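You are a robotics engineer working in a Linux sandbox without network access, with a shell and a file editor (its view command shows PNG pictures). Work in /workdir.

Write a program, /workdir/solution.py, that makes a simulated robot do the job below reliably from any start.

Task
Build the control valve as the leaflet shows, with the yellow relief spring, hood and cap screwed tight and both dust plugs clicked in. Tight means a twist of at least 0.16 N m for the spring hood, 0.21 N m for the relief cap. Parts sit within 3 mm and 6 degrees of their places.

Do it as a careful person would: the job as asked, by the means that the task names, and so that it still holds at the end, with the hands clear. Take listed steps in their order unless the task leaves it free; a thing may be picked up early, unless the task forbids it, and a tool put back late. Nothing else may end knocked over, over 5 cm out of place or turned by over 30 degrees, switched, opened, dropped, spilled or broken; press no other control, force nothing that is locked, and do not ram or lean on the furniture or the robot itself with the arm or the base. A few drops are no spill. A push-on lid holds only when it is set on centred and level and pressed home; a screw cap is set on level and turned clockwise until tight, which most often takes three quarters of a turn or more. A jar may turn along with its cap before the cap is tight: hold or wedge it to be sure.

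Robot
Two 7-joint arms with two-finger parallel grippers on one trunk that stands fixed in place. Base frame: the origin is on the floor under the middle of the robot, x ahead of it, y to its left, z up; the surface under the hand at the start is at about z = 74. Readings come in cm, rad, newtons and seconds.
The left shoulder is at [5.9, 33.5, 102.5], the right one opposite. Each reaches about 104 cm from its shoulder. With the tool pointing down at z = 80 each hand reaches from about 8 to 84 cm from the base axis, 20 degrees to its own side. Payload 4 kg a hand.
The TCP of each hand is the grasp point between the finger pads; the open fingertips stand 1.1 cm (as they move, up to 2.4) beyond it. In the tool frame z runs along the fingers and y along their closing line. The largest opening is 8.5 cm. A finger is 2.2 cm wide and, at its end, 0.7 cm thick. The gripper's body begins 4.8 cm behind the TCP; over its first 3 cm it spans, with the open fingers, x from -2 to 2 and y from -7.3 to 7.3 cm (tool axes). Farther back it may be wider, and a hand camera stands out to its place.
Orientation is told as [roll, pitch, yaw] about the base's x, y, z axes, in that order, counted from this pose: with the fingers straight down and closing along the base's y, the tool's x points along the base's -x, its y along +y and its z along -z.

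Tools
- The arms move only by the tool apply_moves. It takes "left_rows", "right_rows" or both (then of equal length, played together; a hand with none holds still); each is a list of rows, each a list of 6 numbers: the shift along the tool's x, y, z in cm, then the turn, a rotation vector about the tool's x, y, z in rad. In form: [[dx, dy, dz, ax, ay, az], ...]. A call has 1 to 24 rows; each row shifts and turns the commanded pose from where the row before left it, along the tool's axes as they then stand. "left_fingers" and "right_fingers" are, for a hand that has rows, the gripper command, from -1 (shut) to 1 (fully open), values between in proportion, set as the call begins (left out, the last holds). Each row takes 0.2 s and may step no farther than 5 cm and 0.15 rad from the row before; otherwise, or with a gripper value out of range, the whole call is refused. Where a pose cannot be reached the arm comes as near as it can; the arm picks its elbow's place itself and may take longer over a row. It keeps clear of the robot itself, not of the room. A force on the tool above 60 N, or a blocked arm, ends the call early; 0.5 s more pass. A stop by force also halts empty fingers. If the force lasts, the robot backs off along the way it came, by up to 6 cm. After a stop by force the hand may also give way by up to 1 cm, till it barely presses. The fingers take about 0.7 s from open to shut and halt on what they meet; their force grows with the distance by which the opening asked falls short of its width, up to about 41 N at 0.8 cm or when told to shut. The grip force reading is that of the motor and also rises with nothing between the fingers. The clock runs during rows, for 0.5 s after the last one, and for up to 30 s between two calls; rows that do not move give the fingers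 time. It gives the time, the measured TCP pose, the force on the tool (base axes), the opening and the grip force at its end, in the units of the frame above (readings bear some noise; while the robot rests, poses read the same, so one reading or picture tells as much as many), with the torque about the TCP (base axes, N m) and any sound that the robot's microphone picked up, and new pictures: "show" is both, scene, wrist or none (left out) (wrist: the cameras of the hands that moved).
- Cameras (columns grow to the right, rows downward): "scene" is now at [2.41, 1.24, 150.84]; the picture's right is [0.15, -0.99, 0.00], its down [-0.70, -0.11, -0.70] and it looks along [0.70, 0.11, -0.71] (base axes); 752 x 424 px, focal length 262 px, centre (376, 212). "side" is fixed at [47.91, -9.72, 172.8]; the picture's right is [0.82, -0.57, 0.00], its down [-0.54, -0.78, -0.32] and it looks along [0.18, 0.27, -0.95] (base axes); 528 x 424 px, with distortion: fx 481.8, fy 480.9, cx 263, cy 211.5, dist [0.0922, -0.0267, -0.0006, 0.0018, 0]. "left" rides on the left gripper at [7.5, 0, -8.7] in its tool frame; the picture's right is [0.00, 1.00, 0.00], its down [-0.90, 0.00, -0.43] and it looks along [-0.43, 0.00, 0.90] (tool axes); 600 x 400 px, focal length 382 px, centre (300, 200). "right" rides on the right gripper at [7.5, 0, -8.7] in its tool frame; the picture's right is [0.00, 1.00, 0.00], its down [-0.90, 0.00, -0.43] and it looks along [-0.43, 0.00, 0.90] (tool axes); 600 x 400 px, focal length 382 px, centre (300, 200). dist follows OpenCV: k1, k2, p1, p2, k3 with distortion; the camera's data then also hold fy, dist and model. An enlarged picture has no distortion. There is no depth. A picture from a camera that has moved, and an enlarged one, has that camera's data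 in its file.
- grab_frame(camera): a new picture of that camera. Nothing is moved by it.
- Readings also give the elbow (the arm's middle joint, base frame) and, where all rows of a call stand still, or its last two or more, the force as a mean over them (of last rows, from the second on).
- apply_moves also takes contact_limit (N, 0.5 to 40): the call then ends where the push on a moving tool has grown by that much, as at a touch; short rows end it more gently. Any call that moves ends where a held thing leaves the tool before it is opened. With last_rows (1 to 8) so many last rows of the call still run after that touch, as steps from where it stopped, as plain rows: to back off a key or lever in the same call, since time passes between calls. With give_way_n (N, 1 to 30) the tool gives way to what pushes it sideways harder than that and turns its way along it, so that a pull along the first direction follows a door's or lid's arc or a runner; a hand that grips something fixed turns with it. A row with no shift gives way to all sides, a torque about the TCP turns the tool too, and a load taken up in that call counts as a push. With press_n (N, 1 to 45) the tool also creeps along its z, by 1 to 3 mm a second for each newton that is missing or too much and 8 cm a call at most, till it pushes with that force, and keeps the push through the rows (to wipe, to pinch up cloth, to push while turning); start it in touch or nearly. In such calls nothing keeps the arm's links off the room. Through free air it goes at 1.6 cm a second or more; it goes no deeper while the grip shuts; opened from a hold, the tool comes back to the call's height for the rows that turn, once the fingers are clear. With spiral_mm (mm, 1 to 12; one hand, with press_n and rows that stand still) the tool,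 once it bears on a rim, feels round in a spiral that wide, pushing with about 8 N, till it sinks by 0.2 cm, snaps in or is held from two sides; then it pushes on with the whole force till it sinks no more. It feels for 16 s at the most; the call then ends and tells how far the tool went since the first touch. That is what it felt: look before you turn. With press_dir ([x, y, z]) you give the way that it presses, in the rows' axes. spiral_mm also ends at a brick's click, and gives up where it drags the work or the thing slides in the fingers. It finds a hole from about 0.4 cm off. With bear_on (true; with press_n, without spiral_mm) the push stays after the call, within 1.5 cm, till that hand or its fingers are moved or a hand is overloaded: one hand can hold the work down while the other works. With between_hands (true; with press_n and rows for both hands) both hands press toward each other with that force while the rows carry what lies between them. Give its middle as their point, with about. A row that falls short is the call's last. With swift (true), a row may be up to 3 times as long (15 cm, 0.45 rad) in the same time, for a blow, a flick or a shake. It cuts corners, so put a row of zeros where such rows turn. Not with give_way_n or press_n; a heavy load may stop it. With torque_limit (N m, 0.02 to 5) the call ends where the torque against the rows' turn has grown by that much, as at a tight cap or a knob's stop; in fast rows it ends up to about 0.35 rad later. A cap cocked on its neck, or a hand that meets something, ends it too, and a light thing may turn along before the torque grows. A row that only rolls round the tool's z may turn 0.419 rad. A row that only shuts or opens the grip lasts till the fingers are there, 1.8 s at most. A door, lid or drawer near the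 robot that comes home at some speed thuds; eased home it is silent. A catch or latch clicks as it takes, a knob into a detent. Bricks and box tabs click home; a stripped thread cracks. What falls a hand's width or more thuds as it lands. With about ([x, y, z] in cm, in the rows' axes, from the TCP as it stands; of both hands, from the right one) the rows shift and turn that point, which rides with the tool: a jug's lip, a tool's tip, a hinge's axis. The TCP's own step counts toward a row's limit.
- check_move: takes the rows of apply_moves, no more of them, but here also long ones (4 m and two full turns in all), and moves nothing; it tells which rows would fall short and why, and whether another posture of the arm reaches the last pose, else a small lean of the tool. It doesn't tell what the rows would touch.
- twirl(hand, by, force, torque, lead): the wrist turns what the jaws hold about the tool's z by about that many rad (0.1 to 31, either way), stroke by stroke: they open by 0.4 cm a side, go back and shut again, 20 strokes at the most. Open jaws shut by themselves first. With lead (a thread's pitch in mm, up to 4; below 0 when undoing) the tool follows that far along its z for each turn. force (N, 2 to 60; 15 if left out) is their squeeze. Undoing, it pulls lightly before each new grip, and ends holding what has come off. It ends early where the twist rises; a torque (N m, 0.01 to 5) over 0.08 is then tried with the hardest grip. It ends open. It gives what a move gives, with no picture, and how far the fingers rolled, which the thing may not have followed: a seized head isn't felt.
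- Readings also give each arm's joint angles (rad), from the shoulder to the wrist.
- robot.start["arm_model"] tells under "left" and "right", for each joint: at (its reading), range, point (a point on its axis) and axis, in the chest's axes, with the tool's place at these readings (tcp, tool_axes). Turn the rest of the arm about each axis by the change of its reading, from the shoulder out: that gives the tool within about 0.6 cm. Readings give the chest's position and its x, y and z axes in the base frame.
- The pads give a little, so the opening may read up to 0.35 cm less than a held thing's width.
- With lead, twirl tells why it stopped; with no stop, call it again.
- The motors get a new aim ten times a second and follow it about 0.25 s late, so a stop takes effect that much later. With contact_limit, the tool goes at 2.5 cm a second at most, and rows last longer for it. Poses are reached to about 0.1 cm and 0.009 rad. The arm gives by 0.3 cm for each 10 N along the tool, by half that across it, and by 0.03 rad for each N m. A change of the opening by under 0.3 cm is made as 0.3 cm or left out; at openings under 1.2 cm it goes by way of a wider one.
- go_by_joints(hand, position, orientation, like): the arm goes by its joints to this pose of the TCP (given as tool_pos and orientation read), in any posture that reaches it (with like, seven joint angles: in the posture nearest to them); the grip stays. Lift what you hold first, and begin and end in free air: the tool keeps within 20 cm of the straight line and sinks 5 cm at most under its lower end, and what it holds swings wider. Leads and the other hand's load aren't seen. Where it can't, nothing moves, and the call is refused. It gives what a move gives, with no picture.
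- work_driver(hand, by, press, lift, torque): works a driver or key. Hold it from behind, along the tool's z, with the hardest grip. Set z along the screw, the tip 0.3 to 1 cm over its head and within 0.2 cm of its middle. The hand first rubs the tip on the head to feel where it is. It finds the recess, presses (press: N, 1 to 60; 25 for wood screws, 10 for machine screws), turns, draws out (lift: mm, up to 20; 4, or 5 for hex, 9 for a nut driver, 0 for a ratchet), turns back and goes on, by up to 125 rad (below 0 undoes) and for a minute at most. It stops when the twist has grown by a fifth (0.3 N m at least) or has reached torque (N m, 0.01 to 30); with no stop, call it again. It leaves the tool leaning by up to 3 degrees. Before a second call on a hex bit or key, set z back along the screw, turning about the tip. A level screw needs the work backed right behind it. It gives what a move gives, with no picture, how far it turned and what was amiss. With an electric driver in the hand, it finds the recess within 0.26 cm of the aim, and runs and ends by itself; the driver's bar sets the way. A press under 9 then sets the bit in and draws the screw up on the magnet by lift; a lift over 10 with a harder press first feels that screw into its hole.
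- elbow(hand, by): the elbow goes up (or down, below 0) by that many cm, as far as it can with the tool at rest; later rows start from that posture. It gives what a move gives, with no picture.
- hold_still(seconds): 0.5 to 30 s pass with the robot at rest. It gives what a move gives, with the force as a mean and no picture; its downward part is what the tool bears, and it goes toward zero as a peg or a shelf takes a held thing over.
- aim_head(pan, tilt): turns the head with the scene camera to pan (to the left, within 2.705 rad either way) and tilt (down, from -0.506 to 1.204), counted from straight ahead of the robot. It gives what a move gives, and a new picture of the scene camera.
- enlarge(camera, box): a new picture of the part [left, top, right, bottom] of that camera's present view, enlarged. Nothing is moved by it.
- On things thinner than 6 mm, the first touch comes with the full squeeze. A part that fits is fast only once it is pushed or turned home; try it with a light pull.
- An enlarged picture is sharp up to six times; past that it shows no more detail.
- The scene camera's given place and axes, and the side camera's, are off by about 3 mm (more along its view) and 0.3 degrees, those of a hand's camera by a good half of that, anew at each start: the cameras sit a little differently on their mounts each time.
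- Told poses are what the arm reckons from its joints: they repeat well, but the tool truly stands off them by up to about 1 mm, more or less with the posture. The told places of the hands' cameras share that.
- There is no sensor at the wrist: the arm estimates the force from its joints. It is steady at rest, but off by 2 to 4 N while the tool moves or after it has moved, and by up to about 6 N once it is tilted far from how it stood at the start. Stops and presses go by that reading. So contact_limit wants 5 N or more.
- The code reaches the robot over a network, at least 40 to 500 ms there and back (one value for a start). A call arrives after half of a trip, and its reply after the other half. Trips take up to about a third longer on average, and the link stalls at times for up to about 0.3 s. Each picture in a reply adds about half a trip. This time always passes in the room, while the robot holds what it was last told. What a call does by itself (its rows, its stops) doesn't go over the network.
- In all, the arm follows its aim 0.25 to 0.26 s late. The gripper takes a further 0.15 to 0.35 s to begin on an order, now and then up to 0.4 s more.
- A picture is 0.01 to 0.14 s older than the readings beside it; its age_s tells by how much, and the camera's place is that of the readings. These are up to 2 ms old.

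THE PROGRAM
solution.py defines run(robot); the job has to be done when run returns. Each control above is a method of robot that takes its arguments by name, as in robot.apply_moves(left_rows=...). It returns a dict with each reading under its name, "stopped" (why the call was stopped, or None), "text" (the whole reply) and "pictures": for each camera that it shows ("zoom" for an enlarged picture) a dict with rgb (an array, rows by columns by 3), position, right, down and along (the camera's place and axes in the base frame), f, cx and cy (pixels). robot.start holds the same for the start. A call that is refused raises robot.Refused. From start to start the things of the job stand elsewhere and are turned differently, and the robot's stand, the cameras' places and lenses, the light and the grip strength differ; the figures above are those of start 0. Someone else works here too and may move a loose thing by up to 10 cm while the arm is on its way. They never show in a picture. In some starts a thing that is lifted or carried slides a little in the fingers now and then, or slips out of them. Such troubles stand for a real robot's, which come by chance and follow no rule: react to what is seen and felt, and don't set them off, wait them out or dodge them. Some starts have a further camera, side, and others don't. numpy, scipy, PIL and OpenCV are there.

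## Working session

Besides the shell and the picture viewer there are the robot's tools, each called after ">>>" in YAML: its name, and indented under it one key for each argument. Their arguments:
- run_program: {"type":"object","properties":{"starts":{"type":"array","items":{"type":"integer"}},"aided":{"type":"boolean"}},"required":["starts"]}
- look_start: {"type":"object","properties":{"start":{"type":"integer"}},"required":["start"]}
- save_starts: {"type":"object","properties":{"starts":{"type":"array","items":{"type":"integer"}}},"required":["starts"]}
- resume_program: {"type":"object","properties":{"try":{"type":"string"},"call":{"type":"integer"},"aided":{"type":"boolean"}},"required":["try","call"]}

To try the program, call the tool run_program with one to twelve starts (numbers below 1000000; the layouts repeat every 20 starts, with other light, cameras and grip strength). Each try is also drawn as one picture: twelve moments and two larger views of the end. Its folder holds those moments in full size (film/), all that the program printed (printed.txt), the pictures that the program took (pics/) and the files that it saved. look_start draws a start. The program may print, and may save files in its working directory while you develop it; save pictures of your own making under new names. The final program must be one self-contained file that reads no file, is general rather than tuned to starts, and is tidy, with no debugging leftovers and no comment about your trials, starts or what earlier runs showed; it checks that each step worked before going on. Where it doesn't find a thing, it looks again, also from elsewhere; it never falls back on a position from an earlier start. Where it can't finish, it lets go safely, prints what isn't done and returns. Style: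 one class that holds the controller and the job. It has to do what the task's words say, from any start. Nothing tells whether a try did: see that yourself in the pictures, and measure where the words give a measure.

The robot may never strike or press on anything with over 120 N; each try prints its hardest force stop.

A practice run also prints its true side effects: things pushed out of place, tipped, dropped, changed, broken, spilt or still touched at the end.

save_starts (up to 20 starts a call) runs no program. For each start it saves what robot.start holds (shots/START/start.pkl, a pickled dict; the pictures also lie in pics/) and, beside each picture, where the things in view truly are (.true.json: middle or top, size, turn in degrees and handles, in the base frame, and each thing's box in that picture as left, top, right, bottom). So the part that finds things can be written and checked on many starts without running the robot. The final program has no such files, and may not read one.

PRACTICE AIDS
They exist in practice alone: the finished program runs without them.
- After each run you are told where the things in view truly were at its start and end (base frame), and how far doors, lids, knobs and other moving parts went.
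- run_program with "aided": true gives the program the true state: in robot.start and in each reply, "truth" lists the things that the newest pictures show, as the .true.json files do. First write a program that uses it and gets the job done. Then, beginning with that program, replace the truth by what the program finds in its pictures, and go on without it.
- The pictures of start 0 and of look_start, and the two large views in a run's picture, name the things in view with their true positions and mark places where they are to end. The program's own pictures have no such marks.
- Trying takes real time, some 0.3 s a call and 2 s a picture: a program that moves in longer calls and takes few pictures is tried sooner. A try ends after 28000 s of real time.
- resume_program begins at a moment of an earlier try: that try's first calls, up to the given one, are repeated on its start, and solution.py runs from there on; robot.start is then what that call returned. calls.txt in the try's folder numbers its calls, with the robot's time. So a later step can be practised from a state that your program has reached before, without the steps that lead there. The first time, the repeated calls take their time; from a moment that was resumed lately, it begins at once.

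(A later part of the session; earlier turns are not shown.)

```bash
cd /workdir && cat core.py
```

```text
"""Builds the control valve as the leaflet shows.

All lengths are in cm, angles in rad.  The hands grasp with a lean, camera on the far side, so that they
reach far enough and look down on the work.  Things are measured by laying their outlines over the edges
in the hand cameras' pictures.
"""
from types import SimpleNamespace as Record

import cv2
import numpy as np
from scipy.spatial.transform import Rotation

UP = np.array([0.0, 0.0, 1.0])
HANDS = ("left", "right")
SIDE = {"left": 1, "right": -1}
READING_ZERO = np.diag([-1.0, 1.0, -1.0])
STILL = [0.0] * 6

# The robot.
WRIST_BEHIND_TCP = 31.0
EASY_REACH, FULL_REACH = 69.5, 72.0
PAD_HALF_WIDTH = 1.1
FULL_OPENING = 8.5
GAP = 1.2
AZIMUTHS = np.radians(np.arange(-105, 106, 7.5))
LEANS = (0.25, 0.33, 0.41, 0.5, 0.6, 0.7, 0.8)
STROKE = np.pi / 3

# The valve body: heights over the table, places along its length.
BODY_TOP, PLATE_TOP, BOARD_TOP = 7.4, 1.0, 2.4
BODY_HALF = (2.79, 9.76)
SEATS = {"P": 7.77, "spool": 3.18, "relief": -3.18, "T": -7.77}
PLATE_HALF = (4.7, 12.3)
BOARD_HALF = (7.0, 8.5)
PORT_RADIUS = 0.89
NECKS = {
    "spool": Record(profile=[(1.5, 0), (1.5, 0.9), (1.4, 1.0)], bore=[(0.9, 1.0), (0.81, 0.91)]),
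    "relief": Record(profile=[(1.1, 0), (1.1, 1.1), (1.0, 1.2)], bore=[(0.7, 1.2), (0.61, 1.11)]),
}

# The parts: outer profile (radius, height), bore, and the height at which the fingertips take them.
PLUG = [(0.85, 0), (0.85, 0.9), (1.2, 0.9), (1.2, 1.82), (1.12, 1.9)]
PARTS = {
    "spool": Record(profile=[(0.7, 0), (0.8, 0.1), (0.8, 3.0), (0.6, 3.05), (0.6, 3.7), (0.8, 3.75), (0.8, 4.8),
                             (0.6, 4.85), (0.6, 5.55), (0.8, 5.6), (0.8, 6.7), (0.7, 6.8), (0.5, 6.8), (0.5, 10.9),
                             (0.4, 11.0)], bore=[], take=8.8, width=1.0),
    "collar": Record(profile=[(1.15, 0), (1.15, 0.8)], bore=[(0.54, 0.8), (0.54, 0)], take=0.42, width=2.3),
    "centring spring": Record(profile=[(0.82, 0), (0.82, 2.3)], bore=[(0.56, 2.3), (0.56, 0)], take=0.8, width=1.65),
    "hood": Record(profile=[(1.85, 0), (1.85, 5.68), (1.73, 5.8)], bore=[], take=3.3, width=3.7),
    "poppet": Record(profile=[(0.25, 0), (0.6, 0.45), (0.6, 1.4), (0.5, 1.5), (0.3, 1.5), (0.3, 4.1), (0.2, 4.2)],
                     bore=[], take=3.0, width=0.6),
    "relief spring": Record(profile=[(0.55, 0), (0.55, 2.92)], bore=[(0.34, 2.92), (0.34, 0)], take=1.5, width=1.1),
    "washer": Record(profile=[(1.53, 0), (1.53, 0.3)], bore=[(1.18, 0.3), (1.18, 0)], take=-0.1, width=3.06),
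    "cap": Record(profile=[(1.4, 3.2), (1.4, 3.4), (1.1, 3.7)], bore=[], take=1.4, width=2.9),
    "red plug": Record(profile=PLUG, bore=[], take=1.1, width=2.4),
    "blue plug": Record(profile=PLUG, bore=[], take=1.1, width=2.4),
}

# The leaflet's steps.  Heights of the part's foot over the body's top: where it begins to enter, and where it rests.
STEPS = [Record(name=name, seat=seat, entry=entry, rest=rest, twist=twist) for name, seat, entry, rest, twist in (
    ("spool", "spool", 1.0, -5.8, 0), ("collar", "spool", 5.2, 1.0, 0), ("centring spring", "spool", 5.2, 1.8, 0),
    ("collar", "spool", 5.2, 4.2, 0), ("hood", "spool", 5.2, 0.0, 0.16),
    ("poppet", "relief", 1.2, -1.3, 0), ("relief spring", "relief", 2.9, 0.2, 0), ("washer", "relief", 3.2, 0.0, 0),
    ("cap", "relief", 3.2, 0.3, 0.21), ("red plug", "P", 0.0, -0.9, 0), ("blue plug", "T", 0.0, -0.9, 0))]


def turn(vector):
    return Rotation.from_rotvec(vector).as_matrix()


def turn_between(start, end):
    """The rotation vector, in base axes, that takes one set of axes to another."""
    return Rotation.from_matrix(end @ start.T).as_rotvec()


def unit(vectors):
    return vectors / np.linalg.norm(vectors, axis=-1, keepdims=True)


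def heading(azimuth):
    return np.array([np.cos(azimuth), np.sin(azimuth), 0.0])


def leaning(azimuth, lean):
    """Tool axes with the fingers leaning toward an azimuth and the camera on that side."""
    return turn(azimuth * UP) @ turn([0, -lean, 0]) @ np.diag([1.0, -1.0, -1.0])


def fingertip(opening):
    """How far the fingertips stand beyond the TCP; the fingers swing on links."""
    return 2.41 + np.sqrt(5.71 ** 2 - (opening / 2 - 0.57) ** 2) - 5.71


def hand_boxes(opening):
    """The hand as boxes (low corner, high corner) in tool axes; the fingers come first."""
    y, tip = opening / 2, fingertip(opening)
    finger = [(1.1, y, y + 0.7, tip - 3.8, tip), (0.75, y + 0.7, y + 1.3, tip - 3.9, tip - 0.6),
              (1.95, y + 0.1, y + 1.7, tip - 5.6, tip - 3.8), (1.35, y + 1.7, y + 3.4, tip - 5.7, tip - 4.1),
              (1.95, max(y - 0.3, 0), min(y + 4.3, 7.3), tip - 7.4, tip - 5.6)]
    boxes = [((-x, min(s * a, s * b), c), (x, max(s * a, s * b), d)) for x, a, b, c, d in finger for s in (1, -1)]
    span = min(6.2 + 0.4 * y, 7.3)
    boxes += [((-2, -span, -9), (2, span, -4.8)), ((-5.2, -1.9, -13), (-3, 1.9, -8.5)),
              ((-3.8, -3.8, -14), (3.8, 3.8, -9.3)), ((6.2, -2, -11.8), (9.7, 2, -7.9)),
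              ((-4.7, -4.7, -31), (7.5, 4.7, -14))]
    return np.array(boxes)


def hand_points(opening):
    """Points all over the hand's surface, in tool axes."""
    points = []
    for low, high in hand_boxes(opening):
        spacing = 0.7 if high[2] > -4.5 else 1.6
        ticks = [np.linspace(a, b, int(np.ceil((b - a) / spacing)) + 1) for a, b in zip(low, high)]
        grid = np.stack(np.meshgrid(*ticks), axis=-1).reshape(-1, 3)
        points.append(grid[((grid == low) | (grid == high)).any(axis=1)])
    return np.vstack(points)


def post(foot, radius, top):
    """An obstacle as a rounded box that stands on the table: x, y, turn, half sizes, rounding, top."""
    return [foot[0], foot[1], 0.0, 0.0, 0.0, radius, top]


def block(centre, axes, half, top):
    return [centre[0], centre[1], np.arctan2(axes[1, 0], axes[0, 0]), half[0], half[1], 0.0, top]


def clearance(points, obstacles):
    """How far points stay from the obstacles that rise above the lowest of them."""
    obstacles = obstacles[obstacles[:, 6] > points[:, 2].min()]
    if not len(obstacles):
        return np.inf
    points = points[points[:, 2] < obstacles[:, 6].max() + 3]
    x, y, angle, half_x, half_y, rounding, top = obstacles.T
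    dx, dy = points[:, :1] - x, points[:, 1:2] - y
    out_x = np.abs(dx * np.cos(angle) + dy * np.sin(angle)) - half_x
    out_y = np.abs(dy * np.cos(angle) - dx * np.sin(angle)) - half_y
    beside = np.hypot(out_x.clip(0), out_y.clip(0)) + np.maximum(out_x, out_y).clip(max=0) - rounding
    above = points[:, 2:] - top
    return float((np.hypot(beside.clip(0), above.clip(0)) + np.maximum(beside, above).clip(max=0)).min())


def ring(centre, radius, axes=np.eye(3), count=40):
    """Points and tangents of a circle about the third of the axes."""
    angle = np.linspace(0, 2 * np.pi, count, endpoint=False)
    cos, sin = np.cos(angle)[:, None], np.sin(angle)[:, None]
    return centre + radius * (cos * axes[:, 0] + sin * axes[:, 1]), cos * axes[:, 1] - sin * axes[:, 0]


def line(start, end, count):
    """Points and tangents of a straight edge."""
    start, end = np.asarray(start, float), np.asarray(end, float)
    share = (np.arange(count)[:, None] + 0.5) / count
    return start + share * (end - start), np.tile(unit(end - start), (count, 1))


def joined(edges):
    return np.vstack([edge[0] for edge in edges]), np.vstack([edge[1] for edge in edges])


def axes_about(axis):
    across = unit(np.cross(axis, [1.0, 0.0, 0.0] if abs(axis[0]) < 0.9 else [0.0, 1.0, 0.0]))
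    return np.column_stack([np.cross(across, axis), across, axis])


def outline(shape, foot, axis, eye):
    """The edges of a turned part that an eye sees: its rims and its two flanks."""
    axes = axes_about(axis)
    edges = [ring(foot + z * axis, r, axes) for r, z in shape.profile + shape.bore]
    seen = axes.T @ (eye - foot)
    off_axis = np.hypot(*seen[:2])
    for (r0, z0), (r1, z1) in zip(shape.profile, shape.profile[1:]):
        if r0 == r1 and z1 - z0 > 0.5 and off_axis > 1.2 * r0:
            count = int(np.clip(20 * (z1 - z0) * off_axis / np.linalg.norm(seen) / np.sqrt(r0), 2, 24))
            for sign in (1, -1):
                out = r0 * axes @ heading(np.arctan2(seen[1], seen[0]) + sign * np.arccos(r0 / off_axis))
                edges.append(line(foot + out + z0 * axis, foot + out + z1 * axis, count))
    points, tangents = joined(edges)
    clear = ~behind_part(points, eye, shape, foot, axis)
    return points[clear], tangents[clear]


def behind_part(points, eye, shape, foot, axis):
    """Which of the points a turned part hides from an eye."""
    way = points[:, None] + unit(eye - points)[:, None] * np.geomspace(0.05, 12, 48)[:, None] - foot
    z = way @ axis
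    r = np.linalg.norm(way - z[..., None] * axis, axis=-1)
    radii, heights = np.transpose(shape.profile)
    outer = np.interp(z, heights + 1e-6 * np.arange(len(heights)), radii)
    inner = shape.bore[-1][0] if shape.bore else -1
    return ((z > heights[0] + 0.01) & (z < heights[-1] - 0.01) & (r < outer - 0.015) & (r > inner + 0.015)).any(axis=1)


def project(view, points):
    local = (points - view.eye) @ view.axes
    return view.centre + view.f * local[..., :2] / local[..., 2:]


def sample(image, pixels):
    flat = pixels.reshape(-1, pixels.shape[-2], 2).astype(np.float32)
    values = cv2.remap(image, flat, None, cv2.INTER_LINEAR, borderValue=0)
    return values.reshape(pixels.shape[:-1] + image.shape[2:])


class ValveBuilder:
    def __init__(self, robot):
        self.robot = robot
        self.readings = dict(robot.start)
        self.aim, self.lens, self.shoulder = {}, {}, {}
        for hand in HANDS:
            place, axes = self.pose(hand)
            self.aim[hand] = place, axes
            self.shoulder[hand] = np.add(robot.start["chest position"], robot.start["arm_model"][hand]["point"][1])
            picture = robot.start["pictures"][hand]
            told = np.column_stack([picture[key] for key in ("right", "down", "along")])
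            self.lens[hand] = Record(place=axes.T @ (picture["position"] - place),
                                     axes=Rotation.from_matrix(axes.T @ told).as_matrix(),
                                     f=picture["f"], size=np.array(picture["rgb"].shape[1::-1]),
                                     shift=np.zeros(3), roll=0.0)
        self.body = None
        self.table = None
        self.boards, self.leaflet, self.loose, self.fitted = [], [], [], []

    # ------------------------------------------------------------------ moving

    def call(self, control, **arguments):
        reply = getattr(self.robot, control)(**arguments)
        self.readings.update(reply)
        return reply

    def pose(self, hand):
        axes = Rotation.from_euler("xyz", self.readings[hand + "_orientation"]).as_matrix() @ READING_ZERO
        return np.array(self.readings[hand + "_tool_pos"]), axes

    def opening(self, hand):
        return self.readings[hand + "_width"]

    def force(self, hand):
        return np.array(self.readings[hand + "_wrist_force"])

    def follow(self, hand, poses, step=3.0, swing=0.1, rest=0, **options):
        """Goes through poses in straight lines.  Returns False if the arm was stopped on the way."""
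        place, axes = self.aim[hand]
        rows = []
        for next_place, next_axes in poses:
            shift, spin = next_place - place, axes.T @ turn_between(axes, next_axes)
            count = int(max(1, np.ceil(np.linalg.norm(shift) / step), np.ceil(np.linalg.norm(spin) / swing)))
            rows += [np.r_[(axes @ turn(spin * i / count)).T @ shift / count, spin / count].tolist()
                     for i in range(count)]
            place, axes = next_place, next_axes
        rows += [STILL] * rest
        for batch in np.array_split(rows, -(-len(rows) // 24)):
            if self.call("apply_moves", **{hand + "_rows": batch.tolist()}, **options)["stopped"]:
                self.aim[hand] = self.pose(hand)
                return False
        if "press_n" in options:
            self.aim[hand] = self.pose(hand)
        elif rest:
            real_place, real_axes = self.pose(hand)
            self.aim[hand] = (place + real_place) / 2, turn(turn_between(axes, real_axes) / 2) @ axes
        else:
            self.aim[hand] = place, axes
        return True

    def shift(self, hand, by, **options):
        place, axes = self.aim[hand]
        return self.follow(hand, [(place + by, axes)], **options)

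    def settle(self, hand, place, axes, tolerance=0.05):
        """Comes down to a pose, and does so anew from just above until it is met closely."""
        for _ in range(4):
            self.follow(hand, [(place + 0.4 * UP, axes), (place, axes)], step=1.5, rest=2)
            if np.linalg.norm((self.pose(hand)[0] - place)[:2]) < tolerance:
< truncated lines 292-325 >
...oom = min(3, *(lens.size / (np.ptp(pixels, axis=0) + 2 * border)))
        if zoom > 1.1:
            half = lens.size / zoom / 2
            middle = np.clip((pixels.min(axis=0) + pixels.max(axis=0)) / 2, half, lens.size - half)
            reply = self.robot.enlarge(camera=hand, box=np.r_[middle - half, middle + half].round().tolist())
        else:
            reply = self.robot.grab_frame(camera=hand)
        return self.view(hand, next(iter(reply["pictures"].values())))

    def view(self, hand, picture):
        lens = self.lens[hand]
        told = np.column_stack([picture[key] for key in ("right", "down", "along")])
        tool_axes = told @ lens.axes.T
        image = picture["rgb"].astype(np.float32)
        soft = cv2.GaussianBlur(image, (0, 0), 1.0)
        dx, dy = (cv2.Sobel(soft, cv2.CV_32F, *order) / 3.2 for order in ((1, 0), (0, 1)))
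        energy = (dx * dx + dy * dy).sum(axis=2)
        grain = max(4 * np.median(energy), 16)
        direction = np.dstack([(dx * dx - dy * dy).sum(axis=2), 2 * (dx * dy).sum(axis=2)])
        return Record(hand=hand, image=image, soft=soft, f=picture["f"],
                      centre=np.array([picture["cx"], picture["cy"]]) - 0.5,
                      eye=picture["position"] + tool_axes @ lens.shift, axes=told @ turn(lens.roll * UP),
                      tool=picture["position"] - tool_axes @ lens.place, tool_axes=tool_axes,
                      opening=self.opening(hand),
                      edges=direction / (energy + grain)[..., None] ** 0.7 / 4,
                      sure=direction / (energy + grain)[..., None])

    @staticmethod
    def visible(view, points, slack=0.0):
        """Which of the points lie in the picture and not behind the fingers."""
        pixels = project(view, points)
        inside = ((pixels > 2) & (pixels < np.array(view.image.shape[1::-1]) - 3)).all(axis=1)
        start = (points - view.tool) @ view.tool_axes
        way = (view.eye - view.tool) @ view.tool_axes - start
        boxes = hand_boxes(view.opening)[:11] + np.array([[-slack], [slack]])
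        cuts = (boxes[:, :, None] - start) / (way + 1e-9)
        enter, leave = cuts.min(axis=1).max(axis=2), cuts.max(axis=1).min(axis=2)
        return inside & ~((enter < leave) & (leave > 0) & (enter < 1)).any(axis=0)

    @staticmethod
    def crossings(view, points, tangents):
        """Where edge points lie in a picture, their normals there, and these at twice their angle."""
        pixels = project(view, points)
        normals = unit(project(view, points + 1e-3 * tangents) - pixels)[:, ::-1] * [1, -1]
        return pixels, normals, np.column_stack([normals[:, 0] ** 2 - normals[:, 1] ** 2, 2 * normals.prod(axis=1)])

    def fit(self, view, edges, motions, reach, pull=0.0):
        """Finds how far along each motion (a shift of each point per unit) the edges match the picture best.

        The search is a swarm of guesses that narrows as the picture sharpens; pull favours small motions.
        """
        points, tangents = edges
        pixels, normals, doubled = self.crossings(view, points, tangents)
        reach = np.asarray(reach, float)
        flow = np.stack([(project(view, points + 1e-3 * motion) - pixels) * 1e3 * far
                         for motion, far in zip(motions, reach)])
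        across = (flow * normals).sum(axis=2)
        spreads, ways = np.linalg.eigh(across @ across.T / len(points))
        spreads = np.sqrt(np.maximum(spreads, 1e-9))
        blur = 1.0
        while np.prod(np.maximum(2 * spreads / blur, 1)) > 1500:
            blur *= 1.3
        random = np.random.default_rng(0)
        guesses = np.vstack([np.zeros(len(reach)), random.uniform(-1, 1, (3000, len(reach)))])
        while True:
            field = cv2.GaussianBlur(view.edges, (0, 0), blur) if blur > 0.6 else view.edges
            moved = pixels + np.tensordot(guesses, flow, 1)
            scores = (sample(field, moved) * doubled).sum(axis=2).mean(axis=1)
            scores -= pull * scores.max() * (guesses ** 2).sum(axis=1)
            best = guesses[np.argsort(-scores)[:60 if blur > 1 else 8]]
            if blur < 0.1:
                return best[0] * reach
            scatter = random.normal(size=(600, len(reach))) * np.minimum(blur / spreads, 0.4) @ ways.T
            guesses = np.vstack([best, np.clip(best[np.arange(600) % len(best)] + scatter, -1, 1)])
            blur *= 0.6

    def support(self, view, edges):
        """The share of the edge points that lie on an edge of the picture that runs the same way."""
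        if len(edges[0]) < 12:
            return 0.0
        pixels, normals, doubled = self.crossings(view, *edges)
        near = pixels + np.array([-1.0, 0.0, 1.0])[:, None, None] * normals
        return float(((sample(view.sure, near) * doubled).sum(axis=2).max(axis=0) > 0.6).mean())

    def seen_outline(self, view, shape, foot, axis):
        points, tangents = outline(shape, foot, axis, view.eye)
        clear = self.visible(view, points)
        return points[clear], tangents[clear]

    def calibrate(self, hand):
        """Finds how the camera sits on its mount, from where it shows the fingers."""
        lens = self.lens[hand]
        self.fingers(hand, 5.0)
        view = self.look(hand)
        y, tip = view.opening / 2, fingertip(view.opening)
        marks = [((1.05, 0.167, -3.4), (1.05, 0.167, -0.5)), ((1.05, 0.676, -3.4), (1.05, 0.676, -0.5)),
                 ((1.05, 0.27, -3.613), (1.05, 0.58, -3.613)), ((0.75, 0.1, 0.292), (0.75, 0.58, 0.292)),
                 ((-1.15, 0.015, -2.1), (-1.15, 0.015, -0.5))]
        points, tangents = joined([line(*((np.array(mark) + [0, y, tip]) * [1, side, 1]), 20)
                                   for mark in marks for side in (1, -1)])
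        points, tangents = view.tool + points @ view.tool_axes.T, tangents @ view.tool_axes.T
        motions = [*-view.tool_axes.T, np.cross(points - view.eye, view.axes[:, 2])]
        found = self.fit(view, (points, tangents), motions, [0.6, 0.6, 0.8, 0.012], pull=0.02)
        points = points + sum(amount * motion for amount, motion in zip(found, motions))
        if self.support(view, (points, tangents)) < 0.6:
            return False
        lens.shift, lens.roll = lens.shift + found[:3], lens.roll + found[3]
        return True

    # ------------------------------------------------------------------ the valve body

    def seat(self, name):
        """The point where a bore's axis meets the top of the body."""
        return self.body.centre + SEATS[name] * self.body.axes[:, 1]

    def body_outline(self, view, covers=()):
        """The edges of the body's top that a view shows; covers are the (shape, foot, axis) of parts in the way."""
        centre, axes = self.body.centre, self.body.axes
        corners = [centre + axes @ [x * BODY_HALF[0], y * BODY_HALF[1], 0]
                   for x, y in ((1, 1), (1, -1), (-1, -1), (-1, 1))]
        edges = [line(corners[i - 1], corners[i], 40 if i % 2 else 16) for i in range(4)]
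        edges += [ring(self.seat(port), PORT_RADIUS) for port in "PT"]
        edges += [outline(neck, self.seat(name), UP, view.eye) for name, neck in NECKS.items()]
        points, tangents = joined(edges)
        clear = self.visible(view, points, 0.1)
        for shape, foot, axis in covers:
            clear &= ~behind_part(points, view.eye, shape, foot, axis)
        return points[clear], tangents[clear]

    def fit_body(self, view, reach, rise=0.0, swing=0.0, covers=()):
        """Moves the body's model onto a picture; rise and swing free its height and its turn."""
        edges = self.body_outline(view, covers)
        motions = [*np.eye(3), np.cross(UP, edges[0] - self.body.centre)]
        found = self.fit(view, edges, motions, [reach, reach, rise, swing])
        self.body = Record(centre=self.body.centre + found[:3], axes=turn(found[3] * UP) @ self.body.axes)
        return self.support(view, self.body_outline(view, covers))

    # ------------------------------------------------------------------ planning

    def obstacles(self, without=None, seat=None):
        """All that the hand has to keep off, but for one loose part and for what stands on one seat."""
        centre, axes = self.body.centre, self.body.axes
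        things = [block(centre, axes, BODY_HALF, centre[2]),
                  block(centre, axes, PLATE_HALF, self.table + PLATE_TOP + 0.6),
                  block(centre, axes, (1.4, PLATE_HALF[1]), self.table + 3.2)]
        things += [post(self.seat(name) - 3.2 * axes[:, 0], 1.5, self.table + 5.5) for name in NECKS]
        things += [post(self.seat(name), neck.profile[0][0], centre[2] + neck.profile[-1][1])
                   for name, neck in NECKS.items() if name != seat]
        things += [block(board.centre, board.axes, BOARD_HALF, self.table + BOARD_TOP) for board in self.boards]
        standing = [item for item in self.loose if item is not without]
        standing += [item for item in self.fitted if item.seat != seat]
        for item in standing:
            shape = PARTS[item.name].profile
            things.append(post(item.foot, max(r for r, _ in shape) + (0.3 if item.name == "cap" else 0),
                               item.foot[2] + shape[-1][1]))
        return np.array(things + self.leaflet)

    def travel_height(self):
        """The height at which fingertips and what they hold pass over all parts."""
        tops = [item.foot[2] + PARTS[item.name].profile[-1][1] for item in self.loose + self.fitted]
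        return max(tops + [self.body.centre[2] + 1.2]) + 1.3

    def bearing(self, hand, point):
        return np.arctan2(*(point - self.shoulder[hand])[1::-1])

    def costs(self, hand, hold, foot, rise, opening, obstacles, azimuths):
        """How awkward it is, from each azimuth, to have the hand at a part and higher up by rise."""
        points = hand_points(opening)
        costs = []
        for azimuth in azimuths:
            place, axes = self.carrying(hold, foot, azimuth)
            stretch = max(self.stretch(hand, place + z * UP, axes) for z in (0, rise))
            if stretch > FULL_REACH:
                costs.append(np.inf)
                continue
            room = clearance(place + points @ axes.T, obstacles)
            costs.append(np.inf if room < 0.1 else 3 * max(1.6 - room, 0) ** 2 + 0.4 * max(stretch - EASY_REACH, 0) ** 2
                         + 0.5 * (azimuth - self.bearing(hand, foot)) ** 2)
        return np.array(costs)

    def pick_azimuth(self, hand, lean, item):
        """The best azimuth to take a part from, and its cost."""
        part = PARTS[item.name]
        azimuths = item.flats + np.pi / 3 * np.arange(-2, 3) if item.name == "cap" else AZIMUTHS
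        azimuths = azimuths[np.abs(azimuths) <= AZIMUTHS[-1]]
        costs = self.costs(hand, self.nominal_hold(item.name, lean), item.foot, self.lift_for(item) - item.foot[2],
                           part.width + GAP, self.obstacles(without=item), azimuths)
        return azimuths[costs.argmin()], costs.min()

    def lift_for(self, item):
        """The height at which a part's foot is carried."""
        return self.body.centre[2] + 2.4 if item.name == "spool" else self.travel_height()

    def place_azimuth(self, hand, hold, step):
        """The best azimuth to put a part in from, and its cost; for a screw, that at which its strokes begin."""
        costs = self.costs(hand, hold, self.seat(step.seat) + step.rest * UP, step.entry - step.rest + 1,
                           PARTS[step.name].width + GAP, self.obstacles(seat=step.seat), AZIMUTHS)
        azimuths = AZIMUTHS
        if step.twist:
            span = round(STROKE / (AZIMUTHS[1] - AZIMUTHS[0]))
            costs = np.lib.stride_tricks.sliding_window_view(costs, span + 1).max(axis=1)
            azimuths = AZIMUTHS[span:]
        return azimuths[costs.argmin()], costs.min()

    def plan(self, item, step):
        """The hand and the lean that suit both taking a part and putting it in."""
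        options = []
        for hand in HANDS:
            for lean in LEANS:
                cost = self.place_azimuth(hand, self.nominal_hold(step.name, lean), step)[1] + 6 * (lean - 0.3) ** 2
                if np.isfinite(cost):
                    options.append((cost + self.pick_azimuth(hand, lean, item)[1], hand, lean))
        return min(options, default=(np.inf, None, None))

    # ------------------------------------------------------------------ grasping

    @staticmethod
    def nominal_hold(name, lean):
        """A part's foot and axis in tool axes when it is grasped upright with a lean."""
        part = PARTS[name]
        axis = np.array([np.sin(lean), 0.0, -np.cos(lean)])
        overlap = part.profile[-1][1] - part.take
        across = -min(0.25 + 0.3 * overlap * np.tan(lean), 0.6)
        return Record(foot=np.array([across, 0.0, fingertip(part.width)]) - part.take * axis, axis=axis)

    @staticmethod
    def carrying(hold, foot, azimuth):
        """The tool's pose that has a held part upright with its foot at a point."""
        axes = leaning(azimuth, np.arctan2(hold.axis[0], -hold.axis[2]))
        return foot - axes @ hold.foot, axes

    def fit_standing(self, view, name, foot, reach):
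        """Where an upright part stands, near a guess, and how well the picture bears that out."""
        for far in (reach, 0.15):
            edges = self.seen_outline(view, PARTS[name], foot, UP)
            if len(edges[0]) < 12:
                return foot, 0.0
            foot = foot + np.r_[self.fit(view, edges, np.eye(3)[:2], [far, far]), 0]
        return foot, self.support(view, self.seen_outline(view, PARTS[name], foot, UP))

    def fit_held(self, view, name, hold, reach=1.0):
        """How a part sits in the fingers, near a guess, and how well the picture bears that out."""
        part, tool, axes = PARTS[name], view.tool, view.tool_axes
        foot, axis = tool + axes @ hold.foot, axes @ hold.axis
        for share in (reach, 0.3):
            edges = self.seen_outline(view, part, foot, axis)
            if len(edges[0]) < 12:
                return hold, 0.0
            pivot = foot + (part.take + part.profile[-1][1]) / 2 * axis
            motions = [*axes.T, np.cross(axes[:, 1], edges[0] - pivot)]
            found = self.fit(view, edges, motions, share * np.array([0.6, 0.1, 0.6, 0.15]), pull=0.1)
            swing = turn(found[3] * axes[:, 1])
            foot, axis = pivot + swing @ (foot - pivot) + axes @ found[:3], swing @ axis
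        return (Record(foot=axes.T @ (foot - tool), axis=axes.T @ axis),
                self.support(view, self.seen_outline(view, part, foot, axis)))

    def extent(self, name, foot, axis=UP):
        """Points that frame a part."""
        radius = max(r for r, _ in PARTS[name].profile)
        return np.vstack([ring(foot + z * axis, radius, axes_about(axis), 8)[0]
                          for z in (0, PARTS[name].profile[-1][1])])
```

```bash
cd /workdir && cat dev.py && cat mk2.sh && cat exp/e5.py && cat tmp/plantest.py && cat truth.py && cat vis.py && cat mont.py && ls runs
```

```text
import pickle
TRUE={'spool':'valve spool','collar':'spring collar','centring spring':'centring spring','hood':'spring hood','poppet':'relief poppet','relief spring':'yellow relief spring','washer':'copper washer','cap':'relief cap','red plug':'red dust plug','blue plug':'blue dust plug'}
class Dev(ValveBuilder):
    def __init__(s,robot):
        s.n=0; s.truth={}; s.views=[]; super().__init__(robot); s.take(robot.start)
        s.logf=open('log.txt','w')
    def say(s,*a):
        s.logf.write(' '.join(str(np.round(x,2).tolist()) if isinstance(x,(np.ndarray,float)) else str(x) for x in (f"[{s.readings['t']}]",)+a)+'\n'); s.logf.flush()
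    def take(s,r):
        T=r.get('truth') or []
        if isinstance(T,dict): T=T.get('things',[])
        for n in set(t['name'] for t in T): s.truth[n]=[t for t in T if t['name']==n]
    def tr(s,name): return [(t['centre'],t['tilt'],t['foot_top_z'],t['yaw']) for t in s.truth.get(TRUE.get(name,name),[])]
    def call(s,c,**k):
        r=super().call(c,**k)
        extra=[l for l in r['text'].split('\n') if not l.startswith(('t:','left_','right_','chest','head','left joints','right joints','stopped'))]
        if r['stopped'] or extra: s.say('   !',c,(r['stopped'] or '')[:150],extra)
        return r
    def look(s,hand,*a,**k):
        real=s.robot
        class P:
            def grab_frame(_,**k): r=real.grab_frame(**k); s.take(r); return r
            def enlarge(_,**k): r=real.enlarge(**k); s.take(r); return r
        s.robot=P()
        try: v=super().look(hand,*a,**k)
        finally: s.robot=real
        s.n+=1; v.n=s.n; v.marks=[]; return v
    def support(s,view,edges):
        q=super().support(view,edges)
        if hasattr(view,'marks') and len(edges[0]):
            view.marks.append((project(view,edges[0]),q))
            im=np.ascontiguousarray(view.image.astype('u1')[...,::-1])
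            for k,(px,qq) in enumerate(view.marks[-4:]):
                for u,v in px: cv2.circle(im,(int(round(u)),int(round(v))),0,[(0,255,0),(255,0,255),(0,255,255),(255,255,0)][k%4],-1)
                cv2.putText(im,f'{qq:.2f}',(5+50*k,395),0,.5,(0,255,0),1)
            cv2.imwrite(f'v{view.n:03d}.png',im)
        return q
#!/bin/bash
cat /workdir/core.py /workdir/dev.py $1 > /workdir/solution.py
def run(robot):
    s=Dev(robot)
    for h in HANDS: s.take_posture(h)
    for h in HANDS: s.say('calib',s.calibrate(h),s.lens[h].shift,s.lens[h].roll*10)
    BODY={0:(70.9,9.9)}.get(START,(71,5))
    s.body=Record(centre=np.r_[BODY,81.4],axes=np.eye(3))
    s.follow('left',[(np.array([BODY[0]-3,BODY[1],92.]),leaning(0,.44))],rest=2)
    v=s.look('left'); s.say('body',s.fit_body(v,1.,.6,.05),s.fit_body(v,.1,.2,.01),s.body.centre,s.body.axes[0])
    s.fingers('left',0)
    for name,off in(('spool',[0,3.15*-1,0]),('spool',[0,1.15,0]),('relief',[0,.85,0])):
        p=s.seat(name)+off+[0,0,2.41+2]
        s.follow('left',[(p+2*UP-[0,0,0],leaning(-.0,.2)),(p,leaning(0,.2))],rest=1)
        s.shift('left',-2.4*UP,step=.1,contact_limit=5); s.say('touch',name,s.pose('left')[0][2]-2.41*np.cos(.2)-1.1*np.sin(.2),s.force('left')); s.shift('left',3*UP)
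    lean=.4
    def radial(h,p): d=p-s.shoulder[h]; return np.arctan2(d[1],d[0])
    def do(h,name,seat,entry,final,k=0,azp=None,azt=None):
        part=PARTS[name]; t=s.truth[TRUE[name]]; t=[a for a in t if a['foot_top_z'][0]<78][0]
        foot=np.r_[t['centre'][:2],t['foot_top_z'][0]]; az=radial(h,foot) if azp is None else azp
        hold=s.nominal_hold(name,lean); s.fingers(h,part.width+1.2)
        p,R=s.carrying(hold,foot,az); top=part.profile[-1][1]
        pre=p+(top-part.take+1.5)*UP-2.0*heading(az)
        cur=s.aim[h]; s.follow(h,[(np.r_[cur[0][:2],max(cur[0][2],92)],cur[1]),(np.r_[pre[:2],92],R),(pre,R)],rest=2)
        v=s.look(h,s.extent(name,foot),1.0); f,q=s.fit_standing(v,name,foot,.8)
        s.say('==',name,'found',f,'true',s.tr(name),q)
        p,R=s.carrying(hold,f,az); s.follow(h,[(np.r_[p[:2],pre[2]],R)]); s.settle(h,p,R)
        s.fingers(h,0); s.say('grip',s.opening(h),s.readings[h+'_gripper_force'],s.force(h),s.pose(h)[0]-p)
        s.shift(h,2.5*UP,step=.7)
        tz=s.seat(seat); azt=radial(h,tz) if azt is None else azt
        high=84 if name=='spool' else 89
        pv,Rv=s.carrying(hold,tz+(entry+1.)*UP-3.5*heading(azt),azt); zt=max(pv[2],p[2]+high-f[2])
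        s.follow(h,[(np.r_[p[:2],zt],R),(np.r_[pv[:2],zt],Rv),(pv,Rv)],rest=2)
        v=s.look(h,np.vstack([s.extent(name,pv+Rv@hold.foot),ring(tz+UP,1.6)[0]]),.8)
        h2,q=s.fit_held(v,name,hold); cov=[(part,v.tool+v.tool_axes@h2.foot,v.tool_axes@h2.axis)]
        old=s.body.centre; qb=s.fit_body(v,.3,covers=cov)
        s.say('held',h2.foot-hold.foot,'pitch',np.degrees(np.arctan2(h2.axis[0],-h2.axis[2])-lean),q,'body',s.body.centre-old,qb,'est foot',cov[0][1],s.tr(name))
        if abs(np.arctan2(h2.axis[0],-h2.axis[2])-lean)>.02: s.say('   using nominal pitch'); mid=(part.take+top)/2; h2=Record(foot=h2.foot+mid*h2.axis-mid*hold.axis,axis=hold.axis)
        tz=s.seat(seat); p,R=s.carrying(h2,tz+(entry+.25)*UP,azt)
        s.follow(h,[(np.r_[p[:2],pv[2]],R)]); s.settle(h,p,R); s.say('above',s.pose(h)[0]-p,s.force(h))
        pf,_=s.carrying(h2,tz+final*UP,azt)
        ok=s.follow(h,[(pf,R)],step=.15,contact_limit=7,rest=1); s.say('insert',ok,'foot',(s.pose(h)[0]+R@h2.foot-tz),s.force(h))
        return h2,azt
    def release(h,name):
        s.fingers(h,PARTS[name].width+1.); s.shift(h,(PARTS[name].profile[-1][1]-PARTS[name].take+2)*UP-0*UP,step=1.5); s.shift(h,-2*heading(radial(h,s.aim[h][0]))+UP,rest=1)
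        v=s.look(h); s.say('after',s.tr(name))
    s.follow('left',[(np.array([64,32,100.]),leaning(0,.44))],rest=1); s.look('left')
    s.follow('right',[(np.array([64,-20,100.]),leaning(0,.44))],rest=1); s.look('right'); s.follow('right',[s.home('right')])
    for name,entry,final in(('spool',1.0,-6.2),('collar',5.2,.9),('centring spring',5.2,1.7),('collar',5.2,4.1)):
        do('left',name,'spool',entry,final); release('left',name)
        s.follow('left',[(np.array([64,32,100.]),leaning(0,.44))],rest=1); s.look('left')
    do('left','hood','spool',5.3,-.2)
    print(open('log.txt').read()[-1800:])
START=0
import sys,time; sys.path.insert(0,'.')
from core import *
import pickle
from truth import truth
TRUE={'spool':'valve spool','collar':'spring collar','centring spring':'centring spring','hood':'spring hood','poppet':'relief poppet','relief spring':'yellow relief spring','washer':'copper washer','cap':'relief cap','red plug':'red dust plug','blue plug':'blue dust plug'}
INV={v:k for k,v in TRUE.items()}; INV['green relief spring']='relief spring'
BY=[(70.9,9.9),(71,5),(71,0),(76,-.4),(71,5),(71,5),(71,5),(71,5),(71,5),(71,5),(71,15),(71,5),(71,5),(71,5),(70.5,13),(71,14),(71,5),(71,15),(71,10),(71,10)]
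for k in range(20):
    st=pickle.load(open(f'shots/{k}/start.pkl','rb')); s=ValveBuilder(Record(start=st)); s.table=74.; s.body=Record(centre=np.r_[BY[k],81.4],axes=np.eye(3))
    for t in truth(k):
        if t['name'] in INV: s.loose.append(Record(name=INV[t['name']],foot=np.r_[t['centre'][:2],t['foot_top_z'][0]],flats=np.radians(t['yaw']+90),green='green' in t['name']))
    out=[];t0=time.time()
    for step in STEPS:
        it=[i for i in s.loose if i.name==step.name and not i.green][0]
        c,h,l=s.plan(it,step)
        out.append(f"{h[0]}{l:.2f}/{np.degrees(s.pick_azimuth(h,l,it)[0]):.0f}/{np.degrees(s.place_azimuth(h,s.nominal_hold(step.name,l),step)[0]):.0f}"+(f'({c:.0f})' if c>1.5 else '') if np.isfinite(c) else 'XXXX')
        s.loose=[i for i in s.loose if i is not it]; s.fitted.append(Record(name=step.name,seat=step.seat,foot=s.seat(step.seat)+step.rest*UP))
    print(k,*[o.replace('0.','') for o in out],round(time.time()-t0))
import json,glob,pickle
import numpy as np
def truth(s):
    d={}
    for f in sorted(glob.glob(f'shots/{s}/pics/*.true.json')):
        for t in json.load(open(f))['things']:
            d[(t['name'],tuple(t['centre']))]=t
    return list(d.values())
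if __name__=='__main__':
  for s in range(20):
    st=pickle.load(open(f'shots/{s}/start.pkl','rb'))
    print('---',s,list(st['pictures']),st['left_tool_pos'],st['right_tool_pos'],st['chest position'],st['head pan, tilt'])
    for t in sorted(truth(s),key=lambda t:t['name']):
        print('   ',t['name'],t['centre'],t['size'],t['yaw'],t['tilt'],t['foot_top_z'], {k:v for k,v in t.items() if k not in('name','centre','size','yaw','tilt','foot_top_z','box')})
import numpy as np,cv2,pickle,json
from scipy.spatial.transform import Rotation as Rot
def proj(p,X):
    d=np.asarray(X)-p['position']; z=d@p['along']
    return p['cx']+p['f']*(d@p['right'])/z, p['cy']+p['f']*(d@p['down'])/z
def ray(p,u,v):
    return np.array(p['along'])+np.array(p['right'])*(u-p['cx'])/p['f']+np.array(p['down'])*(v-p['cy'])/p['f']
def at_z(p,u,v,z):
    r=ray(p,u,v); return p['position']+r*(z-p['position'][2])/r[2]
def plane(p,O,A,B,a,b):
    X=O+a[None,:,None]*A+b[:,None,None]*B
    u,v=proj(p,X)
    return cv2.remap(p['rgb'],(u-.5).astype('f4'),(v-.5).astype('f4'),cv2.INTER_CUBIC)
def load(f):
    p={k:(np.array(v) if isinstance(v,list) else v) for k,v in json.load(open(f[:-4]+'.json')).items()}
    p['rgb']=cv2.imread(f)[...,::-1].copy(); return p
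import sys,cv2,numpy as np
def mont(files,out,cols=3,w=None):
    ims=[cv2.imread(f) if isinstance(f,str) else f for f in files]
    W=w or max(i.shape[1] for i in ims)
    ims=[cv2.resize(i,(W,int(i.shape[0]*W/i.shape[1])),interpolation=cv2.INTER_AREA) for i in ims]
    H=max(i.shape[0] for i in ims); rows=(len(ims)+cols-1)//cols
    M=np.zeros((rows*H,cols*W,3),'u1')
    for k,i in enumerate(ims):
        if isinstance(files[k],str): cv2.putText(i,files[k].split('/')[-1][:-4],(3,14),0,.45,(0,255,255),1)
        M[k//cols*H:k//cols*H+i.shape[0],k%cols*W:k%cols*W+W]=i
    cv2.imwrite(out,M)
if __name__=='__main__':
    mont(sys.argv[3:],'/workdir/tmp/m.png',int(sys.argv[1]),int(sys.argv[2]) or None)
002_start0
003_start0
004_start0
005_start0
006_start1
006_start5
006_start7
006_start9
007_start0
```

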